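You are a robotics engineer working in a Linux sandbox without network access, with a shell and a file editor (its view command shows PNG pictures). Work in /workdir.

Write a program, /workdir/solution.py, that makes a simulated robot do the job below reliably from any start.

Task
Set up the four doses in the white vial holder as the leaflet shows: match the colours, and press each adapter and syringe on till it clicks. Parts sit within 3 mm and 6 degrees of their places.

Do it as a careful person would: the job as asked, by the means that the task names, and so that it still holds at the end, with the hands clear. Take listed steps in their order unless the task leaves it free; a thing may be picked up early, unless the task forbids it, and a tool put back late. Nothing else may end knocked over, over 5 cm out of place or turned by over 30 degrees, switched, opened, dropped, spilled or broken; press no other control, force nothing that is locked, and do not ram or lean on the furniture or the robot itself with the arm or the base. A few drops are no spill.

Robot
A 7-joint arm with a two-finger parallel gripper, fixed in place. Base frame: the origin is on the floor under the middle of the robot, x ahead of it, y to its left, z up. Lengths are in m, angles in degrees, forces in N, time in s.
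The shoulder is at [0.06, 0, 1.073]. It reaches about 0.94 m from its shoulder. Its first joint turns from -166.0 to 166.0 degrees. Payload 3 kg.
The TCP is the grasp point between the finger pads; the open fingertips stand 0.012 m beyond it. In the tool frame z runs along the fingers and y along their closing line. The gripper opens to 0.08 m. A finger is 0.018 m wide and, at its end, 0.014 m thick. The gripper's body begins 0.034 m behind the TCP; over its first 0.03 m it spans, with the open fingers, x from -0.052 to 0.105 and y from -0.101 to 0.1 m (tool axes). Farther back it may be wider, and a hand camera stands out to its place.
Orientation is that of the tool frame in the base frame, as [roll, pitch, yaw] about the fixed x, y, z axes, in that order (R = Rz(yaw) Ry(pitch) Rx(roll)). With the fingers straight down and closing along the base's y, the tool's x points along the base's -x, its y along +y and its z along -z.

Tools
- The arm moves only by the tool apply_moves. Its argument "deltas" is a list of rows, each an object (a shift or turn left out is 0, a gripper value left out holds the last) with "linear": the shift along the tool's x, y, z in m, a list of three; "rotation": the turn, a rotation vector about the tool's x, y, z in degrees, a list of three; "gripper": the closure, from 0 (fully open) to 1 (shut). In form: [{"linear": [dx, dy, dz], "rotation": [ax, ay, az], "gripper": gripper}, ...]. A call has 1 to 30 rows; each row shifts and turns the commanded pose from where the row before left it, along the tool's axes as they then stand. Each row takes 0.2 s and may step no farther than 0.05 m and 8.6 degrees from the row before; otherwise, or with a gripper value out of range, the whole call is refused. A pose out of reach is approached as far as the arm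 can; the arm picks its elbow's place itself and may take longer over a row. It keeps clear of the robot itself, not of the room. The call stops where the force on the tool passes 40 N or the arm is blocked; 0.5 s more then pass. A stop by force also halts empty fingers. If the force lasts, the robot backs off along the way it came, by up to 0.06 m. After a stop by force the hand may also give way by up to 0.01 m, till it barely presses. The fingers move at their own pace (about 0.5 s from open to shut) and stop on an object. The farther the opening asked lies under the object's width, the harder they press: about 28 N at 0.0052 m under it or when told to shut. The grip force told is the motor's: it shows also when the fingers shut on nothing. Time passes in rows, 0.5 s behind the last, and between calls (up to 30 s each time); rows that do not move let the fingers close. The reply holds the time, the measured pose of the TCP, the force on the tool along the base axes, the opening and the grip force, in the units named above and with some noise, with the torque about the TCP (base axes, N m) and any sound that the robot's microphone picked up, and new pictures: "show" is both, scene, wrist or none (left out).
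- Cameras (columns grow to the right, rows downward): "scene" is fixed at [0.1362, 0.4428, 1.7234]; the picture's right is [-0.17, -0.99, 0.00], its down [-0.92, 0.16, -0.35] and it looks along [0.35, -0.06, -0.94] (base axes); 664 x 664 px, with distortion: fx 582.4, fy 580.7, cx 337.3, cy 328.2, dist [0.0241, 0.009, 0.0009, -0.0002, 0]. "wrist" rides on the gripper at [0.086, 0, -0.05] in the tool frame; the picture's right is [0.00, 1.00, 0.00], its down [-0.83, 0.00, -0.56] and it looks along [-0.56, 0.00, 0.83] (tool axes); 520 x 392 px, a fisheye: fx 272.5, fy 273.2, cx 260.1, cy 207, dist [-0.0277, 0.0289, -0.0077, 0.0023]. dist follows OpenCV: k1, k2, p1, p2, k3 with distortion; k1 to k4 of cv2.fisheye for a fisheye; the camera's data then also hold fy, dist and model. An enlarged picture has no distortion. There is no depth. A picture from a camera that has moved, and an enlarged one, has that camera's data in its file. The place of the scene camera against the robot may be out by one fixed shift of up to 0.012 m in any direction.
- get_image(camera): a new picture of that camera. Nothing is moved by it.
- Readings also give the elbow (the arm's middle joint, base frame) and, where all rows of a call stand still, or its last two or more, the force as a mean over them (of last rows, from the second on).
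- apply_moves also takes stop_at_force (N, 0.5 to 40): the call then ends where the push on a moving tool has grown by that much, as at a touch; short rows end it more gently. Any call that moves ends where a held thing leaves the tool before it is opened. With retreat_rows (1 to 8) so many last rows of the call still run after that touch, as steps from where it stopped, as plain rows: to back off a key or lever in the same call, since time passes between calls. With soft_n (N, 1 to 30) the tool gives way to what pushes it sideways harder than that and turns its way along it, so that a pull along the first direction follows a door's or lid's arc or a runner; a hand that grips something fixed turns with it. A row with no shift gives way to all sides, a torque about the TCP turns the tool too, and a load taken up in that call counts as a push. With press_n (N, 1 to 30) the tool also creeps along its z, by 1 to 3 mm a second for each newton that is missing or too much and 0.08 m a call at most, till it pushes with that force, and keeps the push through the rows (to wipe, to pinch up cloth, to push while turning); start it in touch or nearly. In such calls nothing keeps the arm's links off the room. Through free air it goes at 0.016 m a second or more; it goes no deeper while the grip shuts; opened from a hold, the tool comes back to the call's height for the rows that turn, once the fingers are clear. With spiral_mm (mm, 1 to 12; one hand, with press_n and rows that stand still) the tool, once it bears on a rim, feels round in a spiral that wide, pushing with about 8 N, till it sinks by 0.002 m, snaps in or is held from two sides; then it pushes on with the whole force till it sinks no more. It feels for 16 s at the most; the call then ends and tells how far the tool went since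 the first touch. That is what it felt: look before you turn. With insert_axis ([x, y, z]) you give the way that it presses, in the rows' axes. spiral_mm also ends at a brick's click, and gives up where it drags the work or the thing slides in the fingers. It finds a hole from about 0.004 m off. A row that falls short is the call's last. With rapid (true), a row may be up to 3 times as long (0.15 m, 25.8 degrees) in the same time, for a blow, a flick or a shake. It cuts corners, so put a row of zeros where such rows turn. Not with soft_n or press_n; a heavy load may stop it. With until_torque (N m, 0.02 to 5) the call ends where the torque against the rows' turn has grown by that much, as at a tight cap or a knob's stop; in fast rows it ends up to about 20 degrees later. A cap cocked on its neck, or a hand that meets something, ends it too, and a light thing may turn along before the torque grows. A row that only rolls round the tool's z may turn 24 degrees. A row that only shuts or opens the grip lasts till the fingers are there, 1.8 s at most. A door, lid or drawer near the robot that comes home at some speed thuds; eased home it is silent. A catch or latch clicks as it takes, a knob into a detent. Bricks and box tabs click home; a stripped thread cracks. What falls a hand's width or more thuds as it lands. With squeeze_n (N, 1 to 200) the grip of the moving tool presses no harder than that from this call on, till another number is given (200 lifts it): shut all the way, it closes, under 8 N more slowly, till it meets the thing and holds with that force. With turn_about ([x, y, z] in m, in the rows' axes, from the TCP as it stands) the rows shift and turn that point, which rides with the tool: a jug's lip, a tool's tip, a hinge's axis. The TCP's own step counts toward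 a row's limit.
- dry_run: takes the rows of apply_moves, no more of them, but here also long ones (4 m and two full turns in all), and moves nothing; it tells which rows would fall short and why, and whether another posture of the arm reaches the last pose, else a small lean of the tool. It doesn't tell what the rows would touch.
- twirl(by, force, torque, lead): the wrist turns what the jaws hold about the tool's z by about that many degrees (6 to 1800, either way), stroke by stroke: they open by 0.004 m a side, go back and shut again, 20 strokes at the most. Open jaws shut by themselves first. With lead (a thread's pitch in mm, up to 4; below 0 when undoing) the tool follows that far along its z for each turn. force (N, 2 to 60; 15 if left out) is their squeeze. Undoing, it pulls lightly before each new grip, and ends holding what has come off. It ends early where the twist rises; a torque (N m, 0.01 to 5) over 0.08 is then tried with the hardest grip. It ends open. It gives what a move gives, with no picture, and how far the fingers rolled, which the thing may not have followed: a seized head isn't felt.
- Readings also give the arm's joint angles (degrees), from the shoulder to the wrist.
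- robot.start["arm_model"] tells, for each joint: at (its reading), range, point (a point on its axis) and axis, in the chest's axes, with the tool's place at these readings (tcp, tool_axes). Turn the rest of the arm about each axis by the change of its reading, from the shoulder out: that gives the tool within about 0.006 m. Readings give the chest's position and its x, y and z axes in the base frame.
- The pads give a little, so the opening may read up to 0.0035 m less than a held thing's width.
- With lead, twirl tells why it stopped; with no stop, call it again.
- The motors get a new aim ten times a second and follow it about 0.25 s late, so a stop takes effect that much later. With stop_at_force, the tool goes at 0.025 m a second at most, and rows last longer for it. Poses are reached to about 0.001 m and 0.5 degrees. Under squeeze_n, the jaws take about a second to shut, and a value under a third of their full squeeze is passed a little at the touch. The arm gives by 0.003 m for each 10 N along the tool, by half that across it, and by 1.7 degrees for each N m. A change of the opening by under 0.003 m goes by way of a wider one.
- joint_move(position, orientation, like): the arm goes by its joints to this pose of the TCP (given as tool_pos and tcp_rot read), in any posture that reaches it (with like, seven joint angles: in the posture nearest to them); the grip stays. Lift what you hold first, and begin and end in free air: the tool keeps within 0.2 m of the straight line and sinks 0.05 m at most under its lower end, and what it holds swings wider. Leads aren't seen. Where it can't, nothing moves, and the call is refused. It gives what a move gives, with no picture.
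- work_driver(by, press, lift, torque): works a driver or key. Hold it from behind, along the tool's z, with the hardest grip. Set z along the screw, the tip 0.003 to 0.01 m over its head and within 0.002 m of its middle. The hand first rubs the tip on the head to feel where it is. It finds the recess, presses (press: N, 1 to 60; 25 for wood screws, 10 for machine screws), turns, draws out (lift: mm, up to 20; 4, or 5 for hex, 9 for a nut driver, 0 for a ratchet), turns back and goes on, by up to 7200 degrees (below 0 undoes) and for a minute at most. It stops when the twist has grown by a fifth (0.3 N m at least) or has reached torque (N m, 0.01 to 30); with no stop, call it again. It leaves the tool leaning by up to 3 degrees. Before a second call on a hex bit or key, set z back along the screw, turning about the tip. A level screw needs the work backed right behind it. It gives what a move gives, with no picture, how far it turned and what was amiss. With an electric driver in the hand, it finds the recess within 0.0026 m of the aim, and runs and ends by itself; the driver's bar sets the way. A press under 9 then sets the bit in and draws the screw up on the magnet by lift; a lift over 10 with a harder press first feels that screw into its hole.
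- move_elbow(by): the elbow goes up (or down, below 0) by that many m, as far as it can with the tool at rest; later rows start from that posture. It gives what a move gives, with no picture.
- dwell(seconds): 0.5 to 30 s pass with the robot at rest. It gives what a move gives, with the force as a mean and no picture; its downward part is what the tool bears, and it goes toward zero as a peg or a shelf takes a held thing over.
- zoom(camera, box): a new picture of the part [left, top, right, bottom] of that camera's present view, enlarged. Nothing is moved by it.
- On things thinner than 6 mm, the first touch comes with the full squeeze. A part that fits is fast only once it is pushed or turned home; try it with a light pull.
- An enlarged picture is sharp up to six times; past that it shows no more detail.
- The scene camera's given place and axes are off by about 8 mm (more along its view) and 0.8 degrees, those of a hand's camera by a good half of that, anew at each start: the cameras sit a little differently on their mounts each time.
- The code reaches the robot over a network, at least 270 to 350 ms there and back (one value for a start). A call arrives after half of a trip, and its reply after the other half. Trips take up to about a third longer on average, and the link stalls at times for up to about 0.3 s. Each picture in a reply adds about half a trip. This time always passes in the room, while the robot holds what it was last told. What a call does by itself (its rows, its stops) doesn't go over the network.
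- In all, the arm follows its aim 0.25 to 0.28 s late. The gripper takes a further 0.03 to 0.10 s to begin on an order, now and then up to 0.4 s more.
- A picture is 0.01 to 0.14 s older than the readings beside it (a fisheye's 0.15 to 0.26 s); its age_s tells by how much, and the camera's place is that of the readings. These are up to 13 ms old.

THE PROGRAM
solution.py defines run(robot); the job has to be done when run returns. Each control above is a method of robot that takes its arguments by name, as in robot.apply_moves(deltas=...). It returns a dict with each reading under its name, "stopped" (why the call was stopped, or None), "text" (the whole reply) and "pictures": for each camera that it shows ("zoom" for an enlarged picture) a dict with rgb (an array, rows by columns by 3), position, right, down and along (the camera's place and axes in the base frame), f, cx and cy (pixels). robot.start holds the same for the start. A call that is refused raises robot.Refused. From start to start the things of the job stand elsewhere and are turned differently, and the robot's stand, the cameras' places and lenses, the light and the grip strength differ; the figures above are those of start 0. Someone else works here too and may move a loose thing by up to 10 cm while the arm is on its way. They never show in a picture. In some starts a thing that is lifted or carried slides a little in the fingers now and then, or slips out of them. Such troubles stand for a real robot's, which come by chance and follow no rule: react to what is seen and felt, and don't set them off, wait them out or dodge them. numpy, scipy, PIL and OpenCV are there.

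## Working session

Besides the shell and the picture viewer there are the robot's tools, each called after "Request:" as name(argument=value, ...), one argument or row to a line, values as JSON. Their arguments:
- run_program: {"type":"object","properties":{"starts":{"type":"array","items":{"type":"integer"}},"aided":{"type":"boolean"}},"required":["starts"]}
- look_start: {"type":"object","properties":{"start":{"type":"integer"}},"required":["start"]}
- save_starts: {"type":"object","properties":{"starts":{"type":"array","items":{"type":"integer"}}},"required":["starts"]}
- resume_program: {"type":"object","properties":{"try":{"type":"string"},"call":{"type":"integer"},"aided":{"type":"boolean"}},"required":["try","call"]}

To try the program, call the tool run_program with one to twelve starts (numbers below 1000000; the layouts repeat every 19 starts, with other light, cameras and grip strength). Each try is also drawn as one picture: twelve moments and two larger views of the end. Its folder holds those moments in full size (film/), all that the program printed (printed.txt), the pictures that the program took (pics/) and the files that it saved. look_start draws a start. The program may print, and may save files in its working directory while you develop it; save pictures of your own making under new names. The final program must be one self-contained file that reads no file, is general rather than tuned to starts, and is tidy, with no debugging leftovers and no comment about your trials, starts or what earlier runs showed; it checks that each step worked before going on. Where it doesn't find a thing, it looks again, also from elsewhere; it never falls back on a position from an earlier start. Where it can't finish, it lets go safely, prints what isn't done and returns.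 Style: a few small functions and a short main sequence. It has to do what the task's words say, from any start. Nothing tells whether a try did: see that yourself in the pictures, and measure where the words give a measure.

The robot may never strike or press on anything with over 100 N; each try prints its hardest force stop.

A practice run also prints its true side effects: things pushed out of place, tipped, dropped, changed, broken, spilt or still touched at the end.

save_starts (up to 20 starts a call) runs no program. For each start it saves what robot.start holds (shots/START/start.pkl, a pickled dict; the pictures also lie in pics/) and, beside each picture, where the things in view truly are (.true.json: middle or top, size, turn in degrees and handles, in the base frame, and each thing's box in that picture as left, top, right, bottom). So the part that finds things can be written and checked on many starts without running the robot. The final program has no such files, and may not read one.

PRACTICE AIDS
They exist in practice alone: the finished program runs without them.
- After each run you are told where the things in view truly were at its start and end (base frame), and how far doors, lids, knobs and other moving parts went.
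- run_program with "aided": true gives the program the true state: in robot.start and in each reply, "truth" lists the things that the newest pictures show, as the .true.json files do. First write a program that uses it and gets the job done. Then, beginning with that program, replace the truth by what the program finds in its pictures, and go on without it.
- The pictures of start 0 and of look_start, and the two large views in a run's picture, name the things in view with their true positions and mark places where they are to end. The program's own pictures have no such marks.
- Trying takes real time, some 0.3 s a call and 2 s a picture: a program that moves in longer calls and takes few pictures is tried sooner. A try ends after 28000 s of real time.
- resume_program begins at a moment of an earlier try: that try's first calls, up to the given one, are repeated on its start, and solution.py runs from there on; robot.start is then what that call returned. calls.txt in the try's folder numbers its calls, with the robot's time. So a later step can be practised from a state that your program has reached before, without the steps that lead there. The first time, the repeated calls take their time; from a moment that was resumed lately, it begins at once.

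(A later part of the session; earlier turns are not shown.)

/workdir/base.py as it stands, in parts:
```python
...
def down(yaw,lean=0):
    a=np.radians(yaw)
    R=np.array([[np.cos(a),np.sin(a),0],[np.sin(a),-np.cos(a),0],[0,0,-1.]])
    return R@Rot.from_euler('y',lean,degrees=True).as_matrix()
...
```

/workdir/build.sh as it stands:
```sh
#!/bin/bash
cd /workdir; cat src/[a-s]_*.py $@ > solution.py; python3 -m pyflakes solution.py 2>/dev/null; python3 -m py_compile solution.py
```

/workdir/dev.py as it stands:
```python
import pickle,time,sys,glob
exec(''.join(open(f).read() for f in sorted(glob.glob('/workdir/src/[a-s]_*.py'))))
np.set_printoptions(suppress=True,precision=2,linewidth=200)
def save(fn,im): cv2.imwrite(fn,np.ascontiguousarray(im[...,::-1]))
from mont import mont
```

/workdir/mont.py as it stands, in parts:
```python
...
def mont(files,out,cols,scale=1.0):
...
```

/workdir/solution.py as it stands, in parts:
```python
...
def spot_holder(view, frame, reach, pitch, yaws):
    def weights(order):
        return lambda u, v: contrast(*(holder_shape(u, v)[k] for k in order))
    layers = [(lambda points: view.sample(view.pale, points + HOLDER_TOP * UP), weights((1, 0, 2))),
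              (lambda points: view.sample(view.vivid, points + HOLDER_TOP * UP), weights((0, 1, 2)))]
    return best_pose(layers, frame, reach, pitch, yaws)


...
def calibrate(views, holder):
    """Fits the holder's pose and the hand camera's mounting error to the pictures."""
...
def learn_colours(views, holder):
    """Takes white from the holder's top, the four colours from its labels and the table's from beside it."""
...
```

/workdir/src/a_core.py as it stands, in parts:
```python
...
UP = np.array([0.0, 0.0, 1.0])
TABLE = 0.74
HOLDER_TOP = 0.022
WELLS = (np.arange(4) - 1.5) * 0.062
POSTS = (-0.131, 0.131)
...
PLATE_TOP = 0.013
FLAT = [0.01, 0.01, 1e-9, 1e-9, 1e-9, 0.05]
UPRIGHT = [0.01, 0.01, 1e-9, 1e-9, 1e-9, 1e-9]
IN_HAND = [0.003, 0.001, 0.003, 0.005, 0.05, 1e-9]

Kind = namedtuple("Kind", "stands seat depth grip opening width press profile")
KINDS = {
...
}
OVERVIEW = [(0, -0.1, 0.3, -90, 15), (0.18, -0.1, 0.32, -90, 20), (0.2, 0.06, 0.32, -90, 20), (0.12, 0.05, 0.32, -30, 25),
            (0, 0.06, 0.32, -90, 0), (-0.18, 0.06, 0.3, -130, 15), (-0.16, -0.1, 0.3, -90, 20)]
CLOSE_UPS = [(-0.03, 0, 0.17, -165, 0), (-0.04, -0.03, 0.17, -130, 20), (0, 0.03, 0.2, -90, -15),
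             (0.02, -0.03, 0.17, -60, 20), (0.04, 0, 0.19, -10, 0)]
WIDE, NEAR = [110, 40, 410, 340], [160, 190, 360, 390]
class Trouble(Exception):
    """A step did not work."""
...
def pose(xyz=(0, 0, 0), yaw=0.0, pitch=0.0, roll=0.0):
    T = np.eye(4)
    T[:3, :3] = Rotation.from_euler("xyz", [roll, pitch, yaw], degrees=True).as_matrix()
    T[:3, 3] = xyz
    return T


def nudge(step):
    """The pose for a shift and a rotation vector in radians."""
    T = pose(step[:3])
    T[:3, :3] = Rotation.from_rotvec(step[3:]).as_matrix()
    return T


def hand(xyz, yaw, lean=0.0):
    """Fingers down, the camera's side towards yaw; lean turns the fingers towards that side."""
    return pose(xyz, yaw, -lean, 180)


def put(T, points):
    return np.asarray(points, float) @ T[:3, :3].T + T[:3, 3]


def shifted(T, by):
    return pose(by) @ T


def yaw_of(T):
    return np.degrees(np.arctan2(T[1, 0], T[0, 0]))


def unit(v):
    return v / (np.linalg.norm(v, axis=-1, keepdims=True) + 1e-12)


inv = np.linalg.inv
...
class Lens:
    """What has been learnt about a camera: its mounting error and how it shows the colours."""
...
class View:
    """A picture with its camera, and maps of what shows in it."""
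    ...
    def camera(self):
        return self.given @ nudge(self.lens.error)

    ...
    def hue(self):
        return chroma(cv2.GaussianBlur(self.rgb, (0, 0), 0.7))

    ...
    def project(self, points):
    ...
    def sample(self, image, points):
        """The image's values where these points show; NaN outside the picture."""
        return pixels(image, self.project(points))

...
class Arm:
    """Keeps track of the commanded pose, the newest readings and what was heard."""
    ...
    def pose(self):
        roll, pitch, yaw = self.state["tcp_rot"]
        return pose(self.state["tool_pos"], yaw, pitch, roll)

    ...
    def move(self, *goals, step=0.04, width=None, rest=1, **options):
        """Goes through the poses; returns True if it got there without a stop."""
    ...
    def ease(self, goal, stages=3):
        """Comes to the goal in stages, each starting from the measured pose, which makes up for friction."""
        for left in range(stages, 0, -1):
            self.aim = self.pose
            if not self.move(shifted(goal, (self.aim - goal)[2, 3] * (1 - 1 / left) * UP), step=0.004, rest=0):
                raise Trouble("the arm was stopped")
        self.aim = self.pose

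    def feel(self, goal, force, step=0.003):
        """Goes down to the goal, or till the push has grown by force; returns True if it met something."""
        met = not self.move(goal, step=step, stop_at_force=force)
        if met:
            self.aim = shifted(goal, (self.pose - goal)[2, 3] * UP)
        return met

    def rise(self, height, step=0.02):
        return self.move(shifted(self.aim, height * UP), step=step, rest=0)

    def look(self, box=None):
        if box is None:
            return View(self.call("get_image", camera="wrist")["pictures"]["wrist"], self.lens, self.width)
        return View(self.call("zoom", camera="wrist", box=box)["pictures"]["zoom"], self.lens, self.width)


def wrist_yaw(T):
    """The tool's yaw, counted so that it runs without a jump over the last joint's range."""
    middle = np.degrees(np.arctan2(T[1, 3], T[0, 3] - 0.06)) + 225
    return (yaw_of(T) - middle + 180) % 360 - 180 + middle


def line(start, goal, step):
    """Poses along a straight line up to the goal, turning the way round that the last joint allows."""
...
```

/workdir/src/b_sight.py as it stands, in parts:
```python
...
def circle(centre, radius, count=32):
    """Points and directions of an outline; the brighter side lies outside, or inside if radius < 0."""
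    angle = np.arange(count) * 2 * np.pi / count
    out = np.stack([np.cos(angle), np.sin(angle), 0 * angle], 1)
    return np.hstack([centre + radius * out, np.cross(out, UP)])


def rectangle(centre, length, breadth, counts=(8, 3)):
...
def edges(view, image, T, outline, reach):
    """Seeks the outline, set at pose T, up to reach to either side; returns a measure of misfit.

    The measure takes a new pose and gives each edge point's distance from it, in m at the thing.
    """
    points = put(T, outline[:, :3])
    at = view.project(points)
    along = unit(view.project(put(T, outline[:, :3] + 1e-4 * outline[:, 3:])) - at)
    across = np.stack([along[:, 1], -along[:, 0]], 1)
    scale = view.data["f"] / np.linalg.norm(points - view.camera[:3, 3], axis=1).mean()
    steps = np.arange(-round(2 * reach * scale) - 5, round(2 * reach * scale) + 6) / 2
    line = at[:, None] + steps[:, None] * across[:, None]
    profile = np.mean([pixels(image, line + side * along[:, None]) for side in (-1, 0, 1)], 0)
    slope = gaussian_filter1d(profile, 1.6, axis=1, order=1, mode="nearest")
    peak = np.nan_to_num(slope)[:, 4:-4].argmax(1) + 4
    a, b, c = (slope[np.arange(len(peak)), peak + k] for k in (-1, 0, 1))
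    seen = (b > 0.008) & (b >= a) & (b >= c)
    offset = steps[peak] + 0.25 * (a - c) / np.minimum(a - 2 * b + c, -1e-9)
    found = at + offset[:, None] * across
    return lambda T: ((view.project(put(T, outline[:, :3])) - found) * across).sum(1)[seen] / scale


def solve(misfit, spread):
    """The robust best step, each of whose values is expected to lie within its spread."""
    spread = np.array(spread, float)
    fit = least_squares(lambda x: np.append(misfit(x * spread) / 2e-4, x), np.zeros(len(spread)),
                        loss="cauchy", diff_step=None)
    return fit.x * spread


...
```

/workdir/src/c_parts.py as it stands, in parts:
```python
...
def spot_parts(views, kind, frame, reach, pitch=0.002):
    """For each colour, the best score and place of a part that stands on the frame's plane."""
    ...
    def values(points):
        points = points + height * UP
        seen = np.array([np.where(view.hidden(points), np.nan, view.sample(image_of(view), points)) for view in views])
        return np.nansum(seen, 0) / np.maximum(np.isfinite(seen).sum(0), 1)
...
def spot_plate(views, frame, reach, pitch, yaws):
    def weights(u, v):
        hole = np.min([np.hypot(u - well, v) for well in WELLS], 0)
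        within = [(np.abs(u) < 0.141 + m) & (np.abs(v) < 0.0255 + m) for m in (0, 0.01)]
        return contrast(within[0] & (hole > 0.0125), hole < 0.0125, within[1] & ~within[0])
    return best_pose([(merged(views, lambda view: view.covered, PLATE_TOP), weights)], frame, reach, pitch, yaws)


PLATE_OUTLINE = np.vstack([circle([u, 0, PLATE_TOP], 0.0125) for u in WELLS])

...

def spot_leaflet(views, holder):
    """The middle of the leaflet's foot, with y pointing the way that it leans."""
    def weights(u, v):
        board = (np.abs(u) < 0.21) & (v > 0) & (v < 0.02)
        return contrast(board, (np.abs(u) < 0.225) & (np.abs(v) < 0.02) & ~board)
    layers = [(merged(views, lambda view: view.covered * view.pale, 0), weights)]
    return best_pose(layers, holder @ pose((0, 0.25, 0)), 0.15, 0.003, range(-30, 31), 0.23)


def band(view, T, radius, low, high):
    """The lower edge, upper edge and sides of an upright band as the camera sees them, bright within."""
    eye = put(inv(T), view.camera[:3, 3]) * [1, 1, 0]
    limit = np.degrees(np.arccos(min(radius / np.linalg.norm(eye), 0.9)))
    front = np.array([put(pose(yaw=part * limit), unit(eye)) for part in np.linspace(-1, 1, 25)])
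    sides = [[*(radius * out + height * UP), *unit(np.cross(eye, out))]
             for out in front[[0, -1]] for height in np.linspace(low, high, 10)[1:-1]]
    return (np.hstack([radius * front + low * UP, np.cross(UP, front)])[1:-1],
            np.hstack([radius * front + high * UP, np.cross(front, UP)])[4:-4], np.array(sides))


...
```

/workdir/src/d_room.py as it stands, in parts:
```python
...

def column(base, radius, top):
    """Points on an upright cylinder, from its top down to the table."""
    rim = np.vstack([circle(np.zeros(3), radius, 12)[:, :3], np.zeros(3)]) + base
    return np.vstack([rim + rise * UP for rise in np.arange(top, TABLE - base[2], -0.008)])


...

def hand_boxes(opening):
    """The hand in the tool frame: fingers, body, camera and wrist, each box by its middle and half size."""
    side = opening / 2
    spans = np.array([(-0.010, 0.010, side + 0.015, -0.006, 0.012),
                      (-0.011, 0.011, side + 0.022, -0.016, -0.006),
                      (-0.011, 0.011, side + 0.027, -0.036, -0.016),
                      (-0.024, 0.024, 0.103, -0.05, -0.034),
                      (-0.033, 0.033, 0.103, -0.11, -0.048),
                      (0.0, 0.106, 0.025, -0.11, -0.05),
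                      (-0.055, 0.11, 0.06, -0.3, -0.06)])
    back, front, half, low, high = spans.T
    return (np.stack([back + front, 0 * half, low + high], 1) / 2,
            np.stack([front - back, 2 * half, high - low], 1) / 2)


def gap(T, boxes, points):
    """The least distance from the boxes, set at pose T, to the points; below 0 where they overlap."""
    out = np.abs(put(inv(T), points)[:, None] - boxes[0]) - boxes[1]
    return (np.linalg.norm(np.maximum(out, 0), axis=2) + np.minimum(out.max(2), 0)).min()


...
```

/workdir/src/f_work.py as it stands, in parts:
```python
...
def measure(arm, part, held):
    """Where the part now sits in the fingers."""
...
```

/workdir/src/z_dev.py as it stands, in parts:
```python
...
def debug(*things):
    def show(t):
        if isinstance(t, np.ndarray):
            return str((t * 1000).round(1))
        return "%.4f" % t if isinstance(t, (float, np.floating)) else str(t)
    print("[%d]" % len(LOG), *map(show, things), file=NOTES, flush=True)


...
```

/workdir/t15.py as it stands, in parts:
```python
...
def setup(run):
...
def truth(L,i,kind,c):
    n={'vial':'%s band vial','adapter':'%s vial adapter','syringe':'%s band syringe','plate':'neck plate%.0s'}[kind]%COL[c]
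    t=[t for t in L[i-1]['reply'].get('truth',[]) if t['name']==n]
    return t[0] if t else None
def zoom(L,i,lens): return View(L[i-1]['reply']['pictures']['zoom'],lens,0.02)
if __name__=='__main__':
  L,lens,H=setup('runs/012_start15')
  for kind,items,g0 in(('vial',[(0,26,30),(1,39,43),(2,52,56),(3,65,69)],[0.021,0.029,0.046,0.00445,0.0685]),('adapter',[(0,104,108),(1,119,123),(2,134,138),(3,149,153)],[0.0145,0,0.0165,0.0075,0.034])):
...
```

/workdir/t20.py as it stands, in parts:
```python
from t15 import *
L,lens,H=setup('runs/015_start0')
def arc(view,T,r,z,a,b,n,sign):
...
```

View /workdir/tmp/m.png

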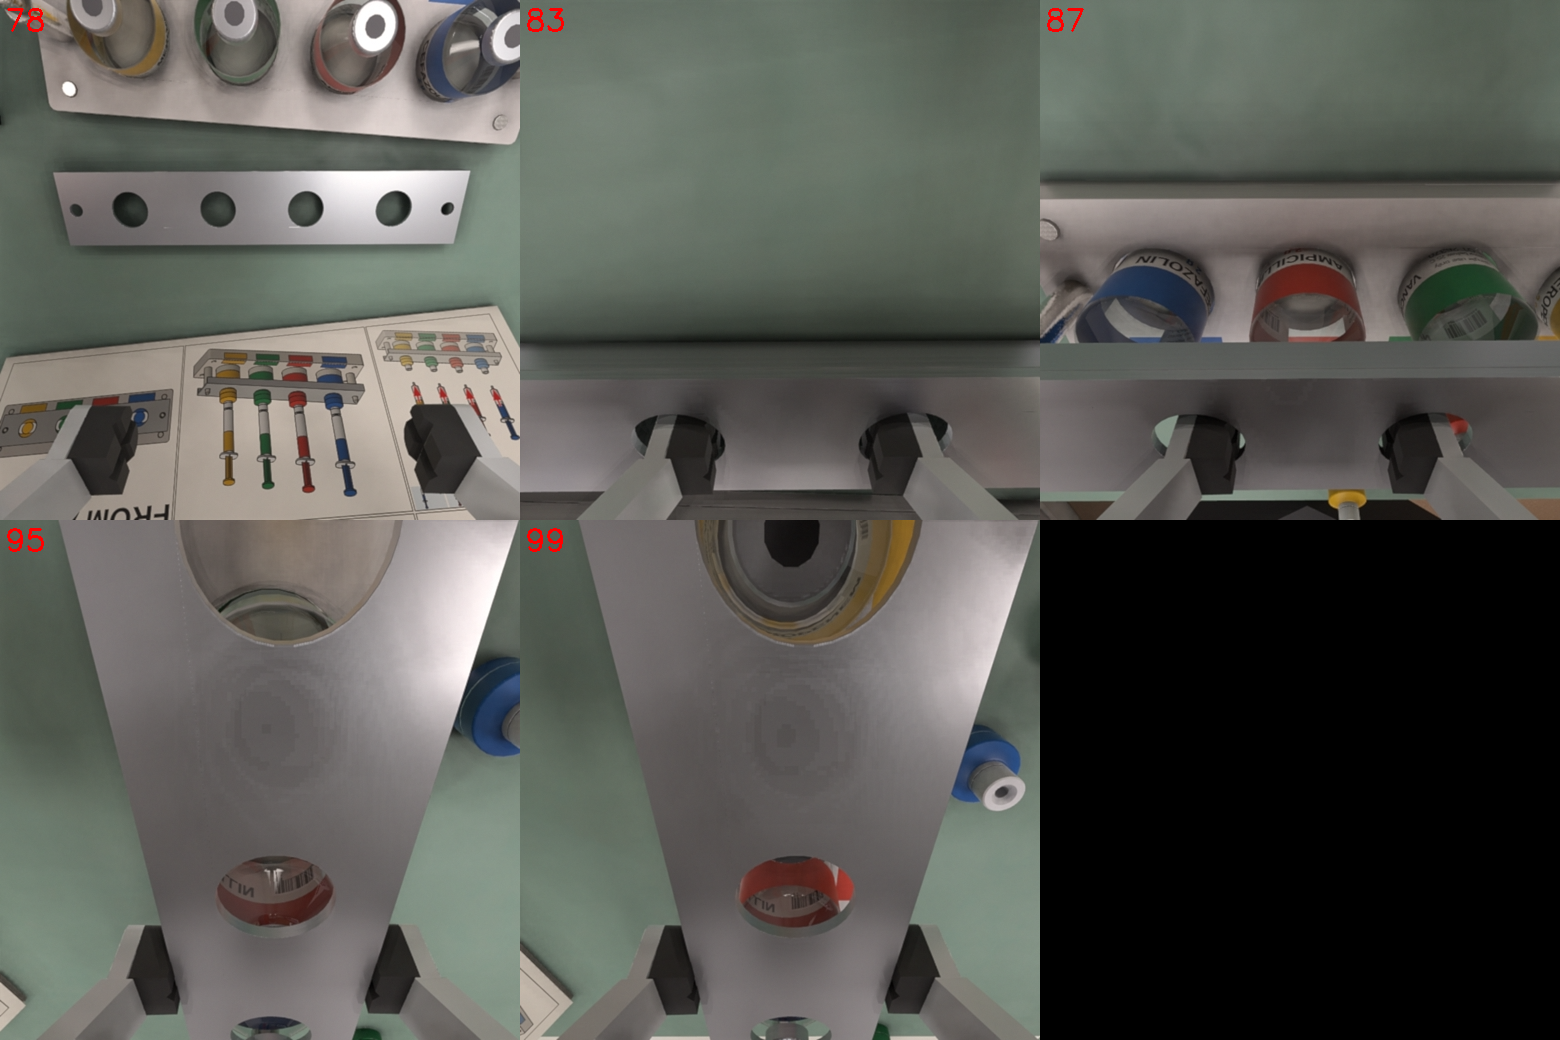

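```bash
cd /workdir; cp -r src tmp/src_v1; python - <<'E'
import re
def sub(fn,a,b):
    s=open(fn).read(); assert a in s,(fn,a); open(fn,'w').write(s.replace(a,b,1))
A='src/a_core.py'
s=open(A).read()
i=s.index('Kind = namedtuple'); j=s.index('OVERVIEW =')
s=s[:i]+'''# stands, seat: height of the part's foot over the table, at first and in its place; depth: how far it goes in;
# grip: height of the TCP over its foot; opening, width: of the fingers round it and on it; press: in N;
# turn: steps of yaw that leave it alike; profile: radii and the heights up to which they hold.
Kind = namedtuple("Kind", "stands seat depth grip opening width press turn profile")
KINDS = {
    "vial": Kind(0, 0.006, 0.016, 0.07, 0.036, 0.0195, 12, 10, [(0.021, 0.053), (0.01, 0.069)]),
    "plate": Kind(0, 0.0525, 0.016, 0.015, 0.066, 0.0507, 6, 180, None),
    "adapter": Kind(0, 0.067, 0.008, 0.035, 0.03, 0.014, 24, 10, [(0.0145, 0.018), (0.0075, 0.034)]),
    "syringe": Kind(0.006, 0.092, 0.009, 0.105, 0.028, 0.0102, 12, 180, [(0.014, 0.092), (0.009, 0.13)]),
}
Part = namedtuple("Part", "kind colour")
PLATE = Part("plate", None)
PARTS = [Part(kind, colour) for kind in KINDS for colour in ([None] if kind == "plate" else range(4))]
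'''+s[j:]
open(A,'w').write(s)
sub(A,'''        """Comes to the goal in stages, each starting from the measured pose, which makes up for friction."""
        for left in range(stages, 0, -1):
            self.aim = self.pose
            if not self.move(shifted(goal, (self.aim - goal)[2, 3] * (1 - 1 / left) * UP), step=0.004, rest=0):
                raise Trouble("the arm was stopped")
        self.aim = self.pose
''','''        """Comes to the goal in stages, each starting from the measured pose, which makes up for friction."""
        for left in range(stages, 0, -1):
            self.aim = self.pose
            stage = shifted(goal, (self.aim - goal)[2, 3] * (1 - 1 / left) * UP)
            if not self.move(stage, step=0.004, rest=0, stop_at_force=5):
                raise Trouble("something is in the way")
        self.aim = self.pose
''')
sub(A,'''def unit(v):''','''def tilt_of(T):
    """The angle between the pose's z and the vertical, up or down."""
    return np.degrees(np.arccos(min(abs(T[2, 2]), 1)))


def unit(v):''')
B='src/b_sight.py'
sub(B,'''    slope = gaussian_filter1d(profile, 1.6, axis=1, order=1, mode="nearest")
''','''    slope = gaussian_filter1d(profile, 1.6, axis=1, order=1, mode="nearest")
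    if image.ndim == 3:
        slope = np.linalg.norm(slope, axis=2)
''')
C='src/c_parts.py'
s=open(C).read()
i=s.index('PLATE_OUTLINE ='); j=s.index('def spot_leaflet')
s=s[:i]+s[j:]
i=s.index('def band(')
s=s[:i]+'''def arc(eye, radius, height, angles):
    """Points of a rim, their angles counted from the eye's side; brighter within and above if radius > 0."""
    out = np.array([put(pose(yaw=angle), unit(eye * [1, 1, 0])) for angle in angles])
    return np.hstack([abs(radius) * out + height * UP, np.sign(radius) * np.cross(UP, out)])


def sides(eye, radius, low, high):
    """The two edges of a cylinder as the eye sees them; brighter within."""
    limit = np.degrees(np.arccos(min(radius / np.hypot(*eye[:2]), 0.9)))
    points = np.vstack([arc(eye, radius, height, (-limit, limit))[:, :3] for height in np.linspace(low, high, 8)])
    return np.hstack([points, np.sign(np.cross(eye, points) * UP)])


def outlines(view, part, T):
    """Pairs of a map and an outline by which the part can be measured."""
    if part == PLATE:
        rims = [circle([u, 0, PLATE_TOP], 0.0125) for u in WELLS]
        return [(view.rgb, np.vstack(rims + [rectangle([0, 0, PLATE_TOP], 0.282, 0.051, (24, 4))]))]
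    colour, eye = view.lens.colours[part.colour], put(inv(T), view.camera[:3, 3])
    strength, front = view.hue @ colour / (colour @ colour), np.linspace(-60, 60, 21)
    if part.kind == "vial":
        band = [arc(eye, 0.0211, 0.0275, front), arc(eye, -0.0211, 0.04675, 0.75 * front), sides(eye, 0.0212, 0.03, 0.045)]
        return [(strength, np.vstack(band)), (view.pale, circle([0, 0, 0.0691], 0.00435))]
    if part.kind == "adapter":
        skirt = [arc(eye, 0.0143, 0.0005, front), arc(eye, -0.0075, 0.021, front), sides(eye, 0.0143, 0.003, 0.015)]
        return [(strength, np.vstack(skirt))]
    band = [arc(eye, 0.0079, 0.0511, front), sides(eye, 0.008, 0.054, 0.072)]
    cap = [arc(eye, 0.0089, 0.1295, 180 + 1.4 * front), arc(eye, 0.0089, 0.1273, (-80, -70, -60, -50, 50, 60, 70, 80))]
    return [(strength, np.vstack(band + cap))]


def fit_part(view, part, T, spread, reaches=(0.004, 0.002, 0.001)):
    """Sets the part's pose by its outline; returns the share of the outline in view that fits, and the pose."""
    for reach in reaches:
        shapes = outlines(view, part, T)
        misfits = [edges(view, image, T, outline, reach) for image, outline in shapes]

        def misfit(x):
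            return np.concatenate([measure(T @ nudge(x)) for measure in misfits])
        step = solve(misfit, spread)
        good = (np.abs(misfit(step)) < 0.0005).sum()
        T = T @ nudge(step)
    in_view = sum(np.isfinite(view.sample(view.pale, put(T, outline[:, :3]))).sum() for _, outline in shapes)
    return good / max(in_view, 40), T
'''
open(C,'w').write(s)
E
cat > t22.py <<'E'
from t15 import *
def over(v,part,T):
    im=v.data['rgb'][...,::-1].copy()
    for _,o in outlines(v,part,T):
        for p in v.project(put(T,o[:,:3])):
            if abs(p).max()<2000: cv2.circle(im,(int(p[0]*16),int(p[1]*16)),20,(255,0,255),-1,cv2.LINE_AA,4)
    return im
if __name__=='__main__':
  L,lens,H=setup('runs/015_start0')
  for kind,c,calls in (('vial',1,[26,29,32,35]),('adapter',0,[50,53,56,59,62,65]),('adapter',2,[68,71,74,77]),('syringe',3,[86,89,93,96,118])):
    for i in calls:
        v=zoom(L,i,lens);t=truth(L,i,kind,c);part=Part(kind,c)
        T0=pose((*t['centre'][:2],TABLE+KINDS[kind].stands),yaw_of(v.tool))
        t0=time.time()
        s,T=fit_part(v,part,shifted(T0,(0.002,0.002,0)),UPRIGHT);s2,T2=fit_part(v,part,shifted(T0,(0.002,0.002,0)),IN_HAND)
        print(kind,i,round(s,2),T[:3,3]*1000,round(s2,2),(inv(T)@T2)[:3,3]*1000,round(tilt_of(T2),1),round(time.time()-t0,2))
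  L,lens,H=setup('runs/012_start15');ims=[]
  for i in (78,83,87,95,99):
    v=zoom(L,i,lens);t=truth(L,i,'plate',0)
    T0=pose(np.array(t['centre'])-0.0065*UP,t['yaw'])
    for d in (0,0.003,-0.003):
        s,T=fit_part(v,PLATE,T0@pose((d,0,0)),FLAT if i<80 else [0.003,0.001,0.003,0.005,0.05,0.02],(0.005,0.003,0.002,0.001))
        print(i,round(s,2),(inv(T0)@T)[:3,3]*1000,round(tilt_of(T),2),round(yaw_of(inv(T0)@T),2),(inv(v.tool)@T)[:3,3]*1000)
    ims.append(over(v,PLATE,T))
  mont(ims,'tmp/m.png',3,1)
E
python t22.py
```

```text
vial 26 1.0 [197.58 530.2  740.  ] 1.0 [ 0.07 -0.01  0.68] 0.3 0.35
vial 29 1.0 [197.48 530.51 740.  ] 0.99 [-0.    0.04  0.08] 0.1 0.4
vial 32 1.0 [197.32 530.32 740.  ] 1.0 [-0.07 -0.06  0.62] 0.4 0.45
vial 35 0.99 [197.69 530.39 740.  ] 0.99 [ 0.15 -0.04 -0.06] 0.2 0.46
adapter 50 0.9 [354.88 345.43 740.  ] 0.91 [-0.28  0.   -0.47] 0.1 0.33
adapter 53 0.91 [354.83 345.24 740.  ] 0.91 [0.23 0.03 0.28] 0.2 0.34
adapter 56 0.93 [354.57 345.19 740.  ] 0.91 [-0.24  0.   -0.4 ] 0.1 0.3
adapter 59 0.97 [354.7  345.49 740.  ] 0.97 [-0.    0.04 -0.08] 0.3 0.3
adapter 62 0.91 [354.55 345.58 740.  ] 0.91 [-0.45 -0.   -1.04] 0.4 0.34
adapter 65 0.97 [355.11 345.43 740.  ] 0.97 [-0.29 -0.02 -0.52] 0.5 0.3
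adapter 68 0.91 [429.88 264.05 740.  ] 0.91 [-0.52 -0.01 -0.89] 0.1 0.32
adapter 71 0.97 [429.72 264.26 740.  ] 0.97 [-0.17  0.03 -0.22] 0.2 0.32
adapter 74 0.93 [429.77 263.99 740.  ] 0.93 [-0.43 -0.02 -0.79] 0.1 0.3
adapter 77 0.91 [429.83 263.9  740.  ] 0.9 [-0.87  0.04 -1.59] 1.6 0.27
syringe 86 0.91 [551.39 297.37 746.  ] 0.91 [ 0.04 -0.12 -0.85] 0.5 0.33
syringe 89 0.97 [551.21 297.03 746.  ] 0.97 [ 0.02 -0.14 -0.26] 0.3 0.34
syringe 93 0.94 [551.31 297.03 746.  ] 0.94 [0.46 0.18 0.37] 0.2 0.31
syringe 96 1.0 [551.09 297.35 746.  ] 1.0 [ 0.09  0.1  -0.03] 0.1 0.37
syringe 118 0.98 [551.3  297.32 746.  ] 0.97 [0.07 0.35 0.01] 0.2 0.27
78 1.0 [-0.62 -0.01  0.  ] 0.0 0.11 [ -6.88  -1.33 201.95]
78 1.0 [-0.62 -0.01  0.  ] 0.0 0.11 [ -6.88  -1.33 201.95]
78 1.0 [-0.62 -0.01  0.  ] 0.0 0.11 [ -6.88  -1.33 201.95]
83 0.63 [0.06 0.33 0.21] 0.15 0.12 [-0.11  0.2  17.61]
83 0.63 [0.06 0.33 0.21] 0.15 0.12 [-0.11  0.2  17.61]
83 0.63 [0.06 0.33 0.21] 0.15 0.12 [-0.11  0.2  17.61]
87 0.66 [ 0.25 -0.32 -0.24] 0.29 0.0 [ 0.13  0.23 17.5 ]
87 0.65 [ 0.24 -0.4  -0.28] 0.32 -0.03 [ 0.05  0.21 17.55]
87 0.65 [ 0.25 -0.33 -0.24] 0.29 0.01 [ 0.12  0.23 17.51]
95 0.91 [-0.5  -0.41 -0.35] 0.28 -0.15 [ 0.55  0.26 11.71]
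95 0.47 [ 3.35 -0.5  -0.33] 1.59 0.03 [ 4.41  0.34 11.67]
95 0.91 [-0.5  -0.41 -0.35] 0.27 -0.15 [ 0.55  0.26 11.71]
99 0.89 [ 0.05 -0.92 -0.09] 0.25 0.03 [ 0.18  0.39 11.95]
99 0.88 [ 0.05 -0.92 -0.1 ] 0.32 0.03 [ 0.18  0.4  11.95]
99 0.88 [ 0.05 -0.92 -0.1 ] 0.3 0.03 [ 0.18  0.39 11.95]
```

View /workdir/tmp/m.png

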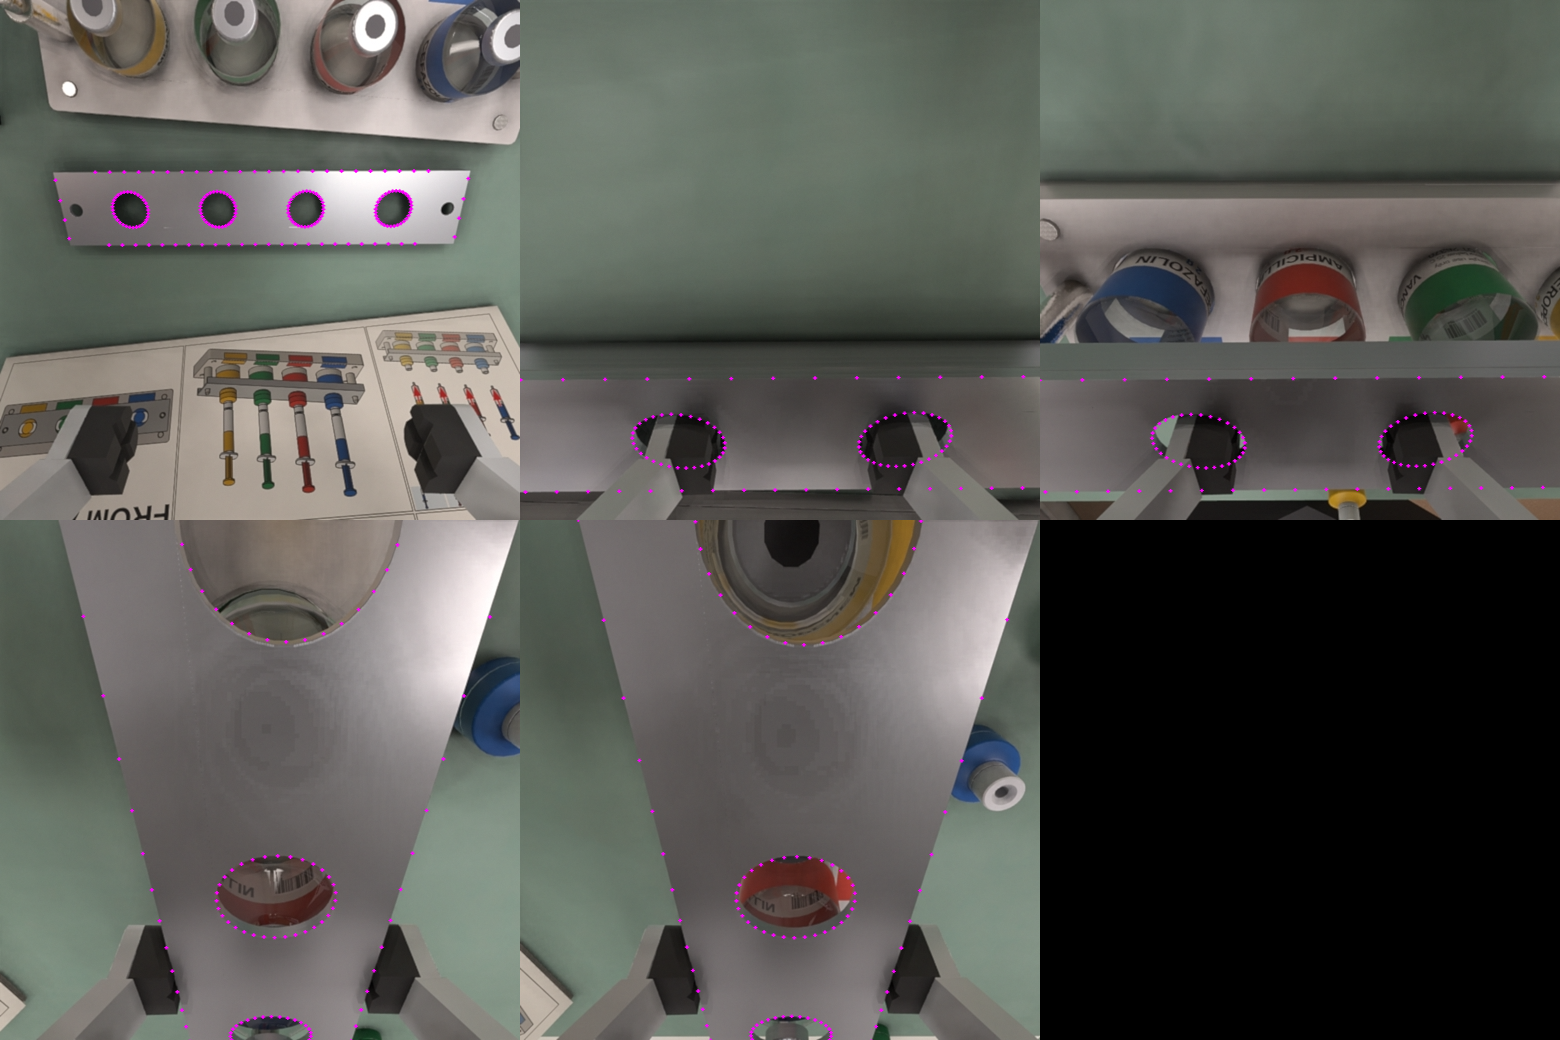

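```bash
cd /workdir; cat > t23.py <<'E'
from t15 import *
L,lens,H=setup('runs/015_start0')
for c,xy,calls in ((0,(.35476,.3454),[53,59,65]),(2,(.4298,.26407),[71,77,83])):
    T=pose((*xy,TABLE))
    for i in calls:
        v=zoom(L,i,lens);col=lens.colours[c];s=v.hue@col/(col@col);eye=put(inv(T),v.camera[:3,3]);row=[]
        for z in np.arange(0.0,0.019,0.0015):
            r=edges(v,s,T,sides(eye,0.0143,z,z),0.0015)(T);row.append(14.3+1000*r.mean() if len(r) else 0)
        print(c,i,np.array(row))
E
python t23.py
```

```text
0 53 [14.14 14.4  14.39 14.41 14.46 14.41 14.32 13.49 13.44 13.98 14.23 14.29 14.3 ]
0 59 [14.27 14.3  14.42 14.51 14.21 14.49 14.29 12.88 13.53 14.   14.2  14.27 14.25]
0 65 [14.4  14.36 14.35 14.44 14.34 14.35 13.31 13.1  13.7  14.09 14.27 14.32 14.23]
2 71 [14.36 14.35 14.32 14.42 14.38 14.33 14.32 13.07 13.71 14.12 14.28 14.33 14.28]
2 77 [14.37 13.36 13.71 13.61 14.13 14.27 14.16 13.1  13.68 14.01 14.26 14.3  14.21]
2 83 [14.21 14.37 14.29 14.34 14.19 14.14 13.79 12.91 13.54 14.02 14.23 14.28 14.22]
```

```bash
cd /workdir; python - <<'E'
def sub(fn,a,b):
    s=open(fn).read(); assert a in s,(fn,a); open(fn,'w').write(s.replace(a,b,1))
sub('src/c_parts.py','''        skirt = [arc(eye, 0.0143, 0.0005, front), arc(eye, -0.0075, 0.021, front), sides(eye, 0.0143, 0.003, 0.015)]
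        return [(strength, np.vstack(skirt))]
''','''        skirt = [arc(eye, 0.0143, 0.0005, front), sides(eye, 0.01435, 0.001, 0.007), sides(eye, 0.0143, 0.015, 0.018)]
        return [(strength, np.vstack(skirt + [arc(eye, -0.0075, 0.021, front)]))]
''')
s=open('src/d_room.py').read()
i=s.index('def column'); j=s.index('def hand_boxes')
s=s[:i]+'''def column(radius, top):
    """Points on an upright cylinder that stands at the origin."""
    rim = np.vstack([circle(np.zeros(3), radius, 12)[:, :3], np.zeros(3)])
    return np.vstack([rim + rise * UP for rise in np.linspace(0, top, int(top / 0.008) + 2)])


def slab(length, breadth, top):
    """Points on the top of a box that stands at the origin."""
    u, v = np.meshgrid(*(np.linspace(-size / 2, size / 2, int(size / 0.008) + 2) for size in (length, breadth)))
    return np.stack([u.ravel(), v.ravel(), top + 0 * u.ravel()], 1)


@cache
def shape(kind):
    """Points on a part, in its own frame."""
    if kind == "plate":
        return np.vstack([slab(0.282, 0.051, top) for top in (0, PLATE_TOP)])
    return np.vstack([column(radius, top) for radius, top in KINDS[kind].profile])


def bounds(points):
    """The box round the points, by its middle and half size."""
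    low, high = points.min(0, keepdims=True), points.max(0, keepdims=True)
    return (low + high) / 2, (high - low) / 2


'''+s[j:]
open('src/d_room.py','w').write(s)
E
cat > src/e_bench.py <<'E'


# ---------------------------------------------------------------- the bench

class Bench:
    """What is known of the things on the table, and the looks that tell it."""

    def __init__(self, arm):
        self.arm = arm
        self.holder = self.leaflet = self.stand = None
        self.places, self.done = {}, set()

    def seat(self, part):
        return self.holder @ pose((0 if part == PLATE else WELLS[part.colour], 0, KINDS[part.kind].seat))

    def obstacles(self, without=None):
        """Points on all that the hand has to keep clear of."""
        post = np.vstack([column(0.0065, 0.063), column(0.004, 0.077)])
        points = [put(self.holder, np.vstack([slab(0.29, 0.084, HOLDER_TOP)] + [post + (u, 0, 0) for u in POSTS]))]
        points += [put(T, shape(part.kind)) for part, T in self.places.items() if part != without]
        if self.stand is not None:
            points.append(put(self.stand, slab(0.06, 0.22, 0.04)))
        if self.leaflet is not None:
            points.append(put(self.leaflet @ pose((0, -0.005, 0), roll=70), slab(0.42, 0.28, 0) + (0, 0.14, 0)))
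        return np.vstack(points)

    def travel(self, goal, width=None, part=None, held=None):
        """Rises, crosses no higher than is needed to clear all things, and comes down to the goal."""
        arm, points = self.arm, self.obstacles(part)
        bodies = [(np.eye(4), hand_boxes(max(arm.width, width or 0)))]
        if part:
            bodies.append((held, bounds(shape(part.kind))))
        for height in np.arange(max(arm.aim[2, 3], goal[2, 3]), TABLE + 0.4, 0.01):
            ends = [shifted(T, (height - T[2, 3]) * UP) for T in (arm.aim, goal)]
            near = points[points[:, 2] > height - 0.16]
            if not len(near) or all(gap(T @ at, boxes, near) > 0.012 for T in line(*ends, 0.02) for at, boxes in bodies):
                break
        if not arm.move(*ends, goal, width=width, rest=2):
            raise Trouble("the arm was stopped on its way")

    def look_from(self, spots):
        views = []
        for u, v, height, yaw, lean in spots:
            self.travel(self.holder @ hand((u, v, height), yaw, lean), width=0.08)
            views.append(self.arm.look())
        return views

    def find_holder(self):
        """Finds the holder roughly in the first pictures, then exactly with the hand's camera."""
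        pictures = self.arm.robot.start["pictures"].values()
        score, self.holder = max((spot_holder(View(picture, Lens()), pose((0.4, 0.3, TABLE)), 0.4, 0.005, range(0, 360, 3))
                                  for picture in pictures), key=lambda best: best[0])
        if score < 0.7:
            raise Trouble("the holder was not found")
        far = self.look_from(OVERVIEW)
        near = self.look_from(CLOSE_UPS)
        self.holder, rest = calibrate(near, self.holder)
        learn_colours(near, self.holder)
        debug("holder", self.holder[:3, 3], yaw_of(self.holder), rest, self.arm.lens.error)
        self.take_stock([View(view.data, view.lens, view.opening) for view in far + near])

    def take_stock(self, views):
        """Notes where the leaflet is, and all parts that are not yet in their places."""
        score, leaflet = spot_leaflet(views, self.holder)
        if score > 0.35:
            self.leaflet = leaflet
        self.places = {part: self.places[part] for part in self.done}
        if PLATE not in self.done:
            score, plate = spot_plate(views, self.holder, 0.3, 0.003, range(-90, 90, 2))
            debug("plate", score)
            if score > 0.35:
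                self.places[PLATE] = plate
        for kind in ("vial", "adapter", "syringe"):
            wanted = [Part(kind, colour) for colour in range(4) if (kind, colour) not in self.done]
            found = spot_parts(views, kind, shifted(self.holder, KINDS[kind].stands * UP), 0.34) if wanted else []
            debug(kind, [round(float(f[0]), 2) for f in found])
            self.places.update({part: pose(found[part.colour][1]) for part in wanted if found[part.colour][0] > 0.5})
        row = [T[:3, 3] for part, T in self.places.items() if part.kind == "syringe" and part not in self.done]
        if len(row) == 4:
            along = np.linalg.svd(row - np.mean(row, 0))[2][0]
            self.stand = pose((*np.mean(row, 0)[:2], TABLE), np.degrees(np.arctan2(along[0], -along[1])))
E
cat > src/f_work.py <<'E'


# ---------------------------------------------------------------- taking and setting parts

def best_hand(bench, part, grips, opening):
    """Of the given hand poses the roomiest; where several have room, an upright one that needs little turning."""
    boxes, points, easy = hand_boxes(opening), bench.obstacles(part), wrist_yaw(bench.arm.aim)

    def merit(T):
        return min(gap(T, boxes, points), 0.014) - 3e-4 * tilt_of(T) - 2e-5 * abs(wrist_yaw(T) - easy)
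    best = max(filter(in_reach, grips), key=merit, default=None)
    if best is None:
        raise Trouble("it is out of reach")
    return best, gap(best, boxes, points)


def take(bench, part, grip, opening):
    """Comes down to the grip and shuts the fingers; returns the part's pose in the tool frame."""
    arm = bench.arm
    arm.move(shifted(grip, 0.035 * UP), width=opening, rest=2)
    arm.ease(shifted(grip, 0.012 * UP), 2)
    if arm.feel(grip, 4):
        raise Trouble("the hand met something on its way down")
    arm.move(width=0)
    held = measure(arm, part, inv(grip) @ bench.places[part])
    arm.rise(0.065 if part.kind == "syringe" else 0.01, 0.01)
    return held


def pick(bench, part):
    """Takes a round part that stands upright."""
    arm, spec, base = bench.arm, KINDS[part.kind], bench.places[part][:3, 3]
    facing = yaw_of(bench.stand if part.kind == "syringe" else bench.holder)
    grips = [hand(base + (spec.grip + abs(lean) * 7e-5) * UP, facing + yaw, lean)
             for yaw in range(0, 360, spec.turn) for lean in (0, -10, 10, 20, 30, 40)]
    grip, room = best_hand(bench, part, grips, spec.opening)
    debug("pick", *part, round(yaw_of(inv(bench.holder) @ grip)), round(np.degrees(np.arcsin(grip[2, 0]))), room)
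    bench.travel(shifted(grip, 0.05 * UP), width=0.06)
    share, stands = fit_part(arm.look(WIDE), part, pose(base, yaw_of(grip)), UPRIGHT)
    debug("  hover", share, stands[:3, 3] - base)
    if share < 0.5:
        raise Trouble("it is no longer where it was seen")
    bench.places[part] = stands
    return take(bench, part, shifted(grip, stands[:3, 3] - base), spec.opening)


def measure(arm, part, held):
    """Where the part now sits in the fingers, given where it sat before."""
    view = arm.look(WIDE if part == PLATE else NEAR)
    if arm.width < KINDS[part.kind].width / 2:
        raise Trouble("it is not in the fingers")
    share, seen = fit_part(view, part, view.tool @ held, IN_HAND, (0.004, 0.002, 0.001))
    if share < 0.75:
        slides = [pose((x, 0, z), pitch=tilt) for tilt in (0, -8, 8, -16, 16) for x, z in ((0, 0), (0.004, 0.004), (-0.004, 0.004))]
        fits = [fit_part(view, part, view.tool @ slide @ held, IN_HAND, (0.005, 0.003, 0.002, 0.001)) for slide in slides]
        debug("  again", share, [round(fit[0], 2) for fit in fits])
        share, seen = max([(share, seen)] + fits, key=lambda fit: fit[0])
    now = inv(view.tool) @ seen
    change = inv(held) @ now
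    debug("  held", arm.width, round(share, 2), change[:3, 3], "tilt %.1f" % np.degrees(change[0, 2]))
    return now if share > 0.4 else held


def carry(bench, part, held, target, opening):
    """Brings the part over the target, turned as suits the hand; returns the target so turned."""
    spec = KINDS[part.kind]
    goals = [target @ pose(yaw=yaw) @ inv(held) for yaw in range(0, 360, spec.turn)]
    goal, room = best_hand(bench, part, goals, opening)
    debug("  carry", round(yaw_of(inv(bench.holder) @ goal)), room)
    bench.travel(shifted(goal, (spec.depth + 0.018) * UP), part=part, held=held)
    return goal @ held


def lower(arm, part, held, target, force):
    """Lines the part up over the target and presses it down; returns its pose in the tool frame."""
    held = measure(arm, part, held)
    goal = target @ inv(held) @ OFFSET(part)
    arm.ease(shifted(goal, (KINDS[part.kind].depth + 0.003) * UP))
    debug("  over", (arm.pose - goal)[:2, 3])
    arm.sounds.clear()
    arm.feel(shifted(goal, -0.016 * UP), force)
    return measure(arm, part, held)


def let_go(bench, part, place, opening):
    bench.arm.move(width=opening)
    bench.arm.rise(0.04)
    bench.places[part] = place


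def put_in(bench, part, held):
    """Presses the part into its seat; where that fails, it is stood back where it came from."""
    arm, spec = bench.arm, KINDS[part.kind]
    seat = carry(bench, part, held, bench.seat(part), spec.opening)
    for attempt in range(4):
        held = lower(arm, part, held, seat, spec.press)
        left = inv(seat) @ arm.pose @ held
        debug("  pressed", left[:3, 3], round(tilt_of(left), 1), arm.sounds, arm.state["force"])
        clicked = any("snap" in sound for sound in arm.sounds)
        if clicked if part.kind in ("adapter", "syringe") else left[2, 3] < 0.003:
            bench.done.add(part)
            return let_go(bench, part, seat, spec.opening)
        arm.rise(spec.depth + 0.018 - left[2, 3], 0.005)
    origin = carry(bench, part, held, bench.places[part], spec.opening)
    lower(arm, part, held, origin, 4)
    let_go(bench, part, origin, spec.opening)
    raise Trouble("it would not go in")


def OFFSET(part):
    return np.eye(4)


# ---------------------------------------------------------------- the neck plate

def view_plate(bench):
    """Looks at the plate from close by and returns its exact pose."""
    plate = bench.places[PLATE]
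    side = -90 if abs(yaw_of(inv(bench.holder) @ plate)) < 90 else 90
    bench.travel(plate @ hand((0, 0.03, 0.2), side, 10), width=0.08)
    view = bench.arm.look(WIDE)
    if plate[2, 3] < TABLE + 0.01:
        _, plate = spot_plate([view], plate, 0.015, 0.001, range(-4, 5))
    share, plate = fit_part(view, PLATE, plate, FLAT)
    debug("plate", share, plate[:3, 3], yaw_of(plate), (plate - bench.places[PLATE])[:3, 3])
    if share < 0.5:
        raise Trouble("it is no longer where it was seen")
    bench.places[PLATE] = plate
    return plate


def park_plate(bench, plate):
    """Lifts the plate by its two middle holes and lays it on the vials, where its sides are free."""
    grips = [plate @ hand((0, 0, 0.017), yaw, lean) for yaw in (90, 270) for lean in (0, 5, 10)]
    grip, room = best_hand(bench, PLATE, grips, 0.048)
    debug("  along", room, round(yaw_of(inv(bench.holder) @ grip)), grip[2, 2])
    bench.travel(shifted(grip, 0.035 * UP), width=0.048)
    held = take(bench, PLATE, grip, 0.048)
    spot = carry(bench, PLATE, held, bench.holder @ pose((-0.031, 0, 0.0645)), 0.048)
    lower(bench.arm, PLATE, held, spot, 4)
    let_go(bench, PLATE, spot, 0.048)


def pick_plate(bench):
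    spec = KINDS["plate"]
    for attempt in range(2):
        plate = view_plate(bench)
        grip, room = best_hand(bench, PLATE, [plate @ hand((0, 0, spec.grip), yaw) for yaw in (0, 180)], spec.opening)
        debug("  across", room)
        if room > 0.008 or attempt:
            bench.travel(shifted(grip, 0.035 * UP), width=spec.opening)
            return take(bench, PLATE, grip, spec.opening)
        park_plate(bench, plate)


# ---------------------------------------------------------------- the job

def set_part(bench, part):
    for attempt in range(3):
        try:
            if part not in bench.places:
                raise Trouble("it was not found")
            return put_in(bench, part, pick_plate(bench) if part == PLATE else pick(bench, part))
        except Trouble as trouble:
            print(*part, trouble)
            debug("TROUBLE", *part, trouble)
            bench.arm.move(width=KINDS[part.kind].opening)
            bench.arm.rise(0.05)
            bench.take_stock(bench.look_from(OVERVIEW))
    raise Trouble("gave up")


def run(robot):
    bench = Bench(Arm(robot))
    try:
        bench.find_holder()
        for part in PARTS:
            set_part(bench, part)
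    except Trouble as trouble:
        print("Not done:", trouble)
    bench.look_from([(0, -0.1, 0.3, -90, 15), (0, -0.12, 0.26, -90, -20)])
E
sed -i 's/^IN_HAND = .*/IN_HAND = [0.003, 0.001, 0.003, 0.005, 0.05, 0.005]/' src/a_core.py
./build.sh src/z_dev.py; python -c "import ast;ast.parse(open('solution.py').read())"; python -m pyflakes solution.py 2>/dev/null | head
```

```text
(no output)
```

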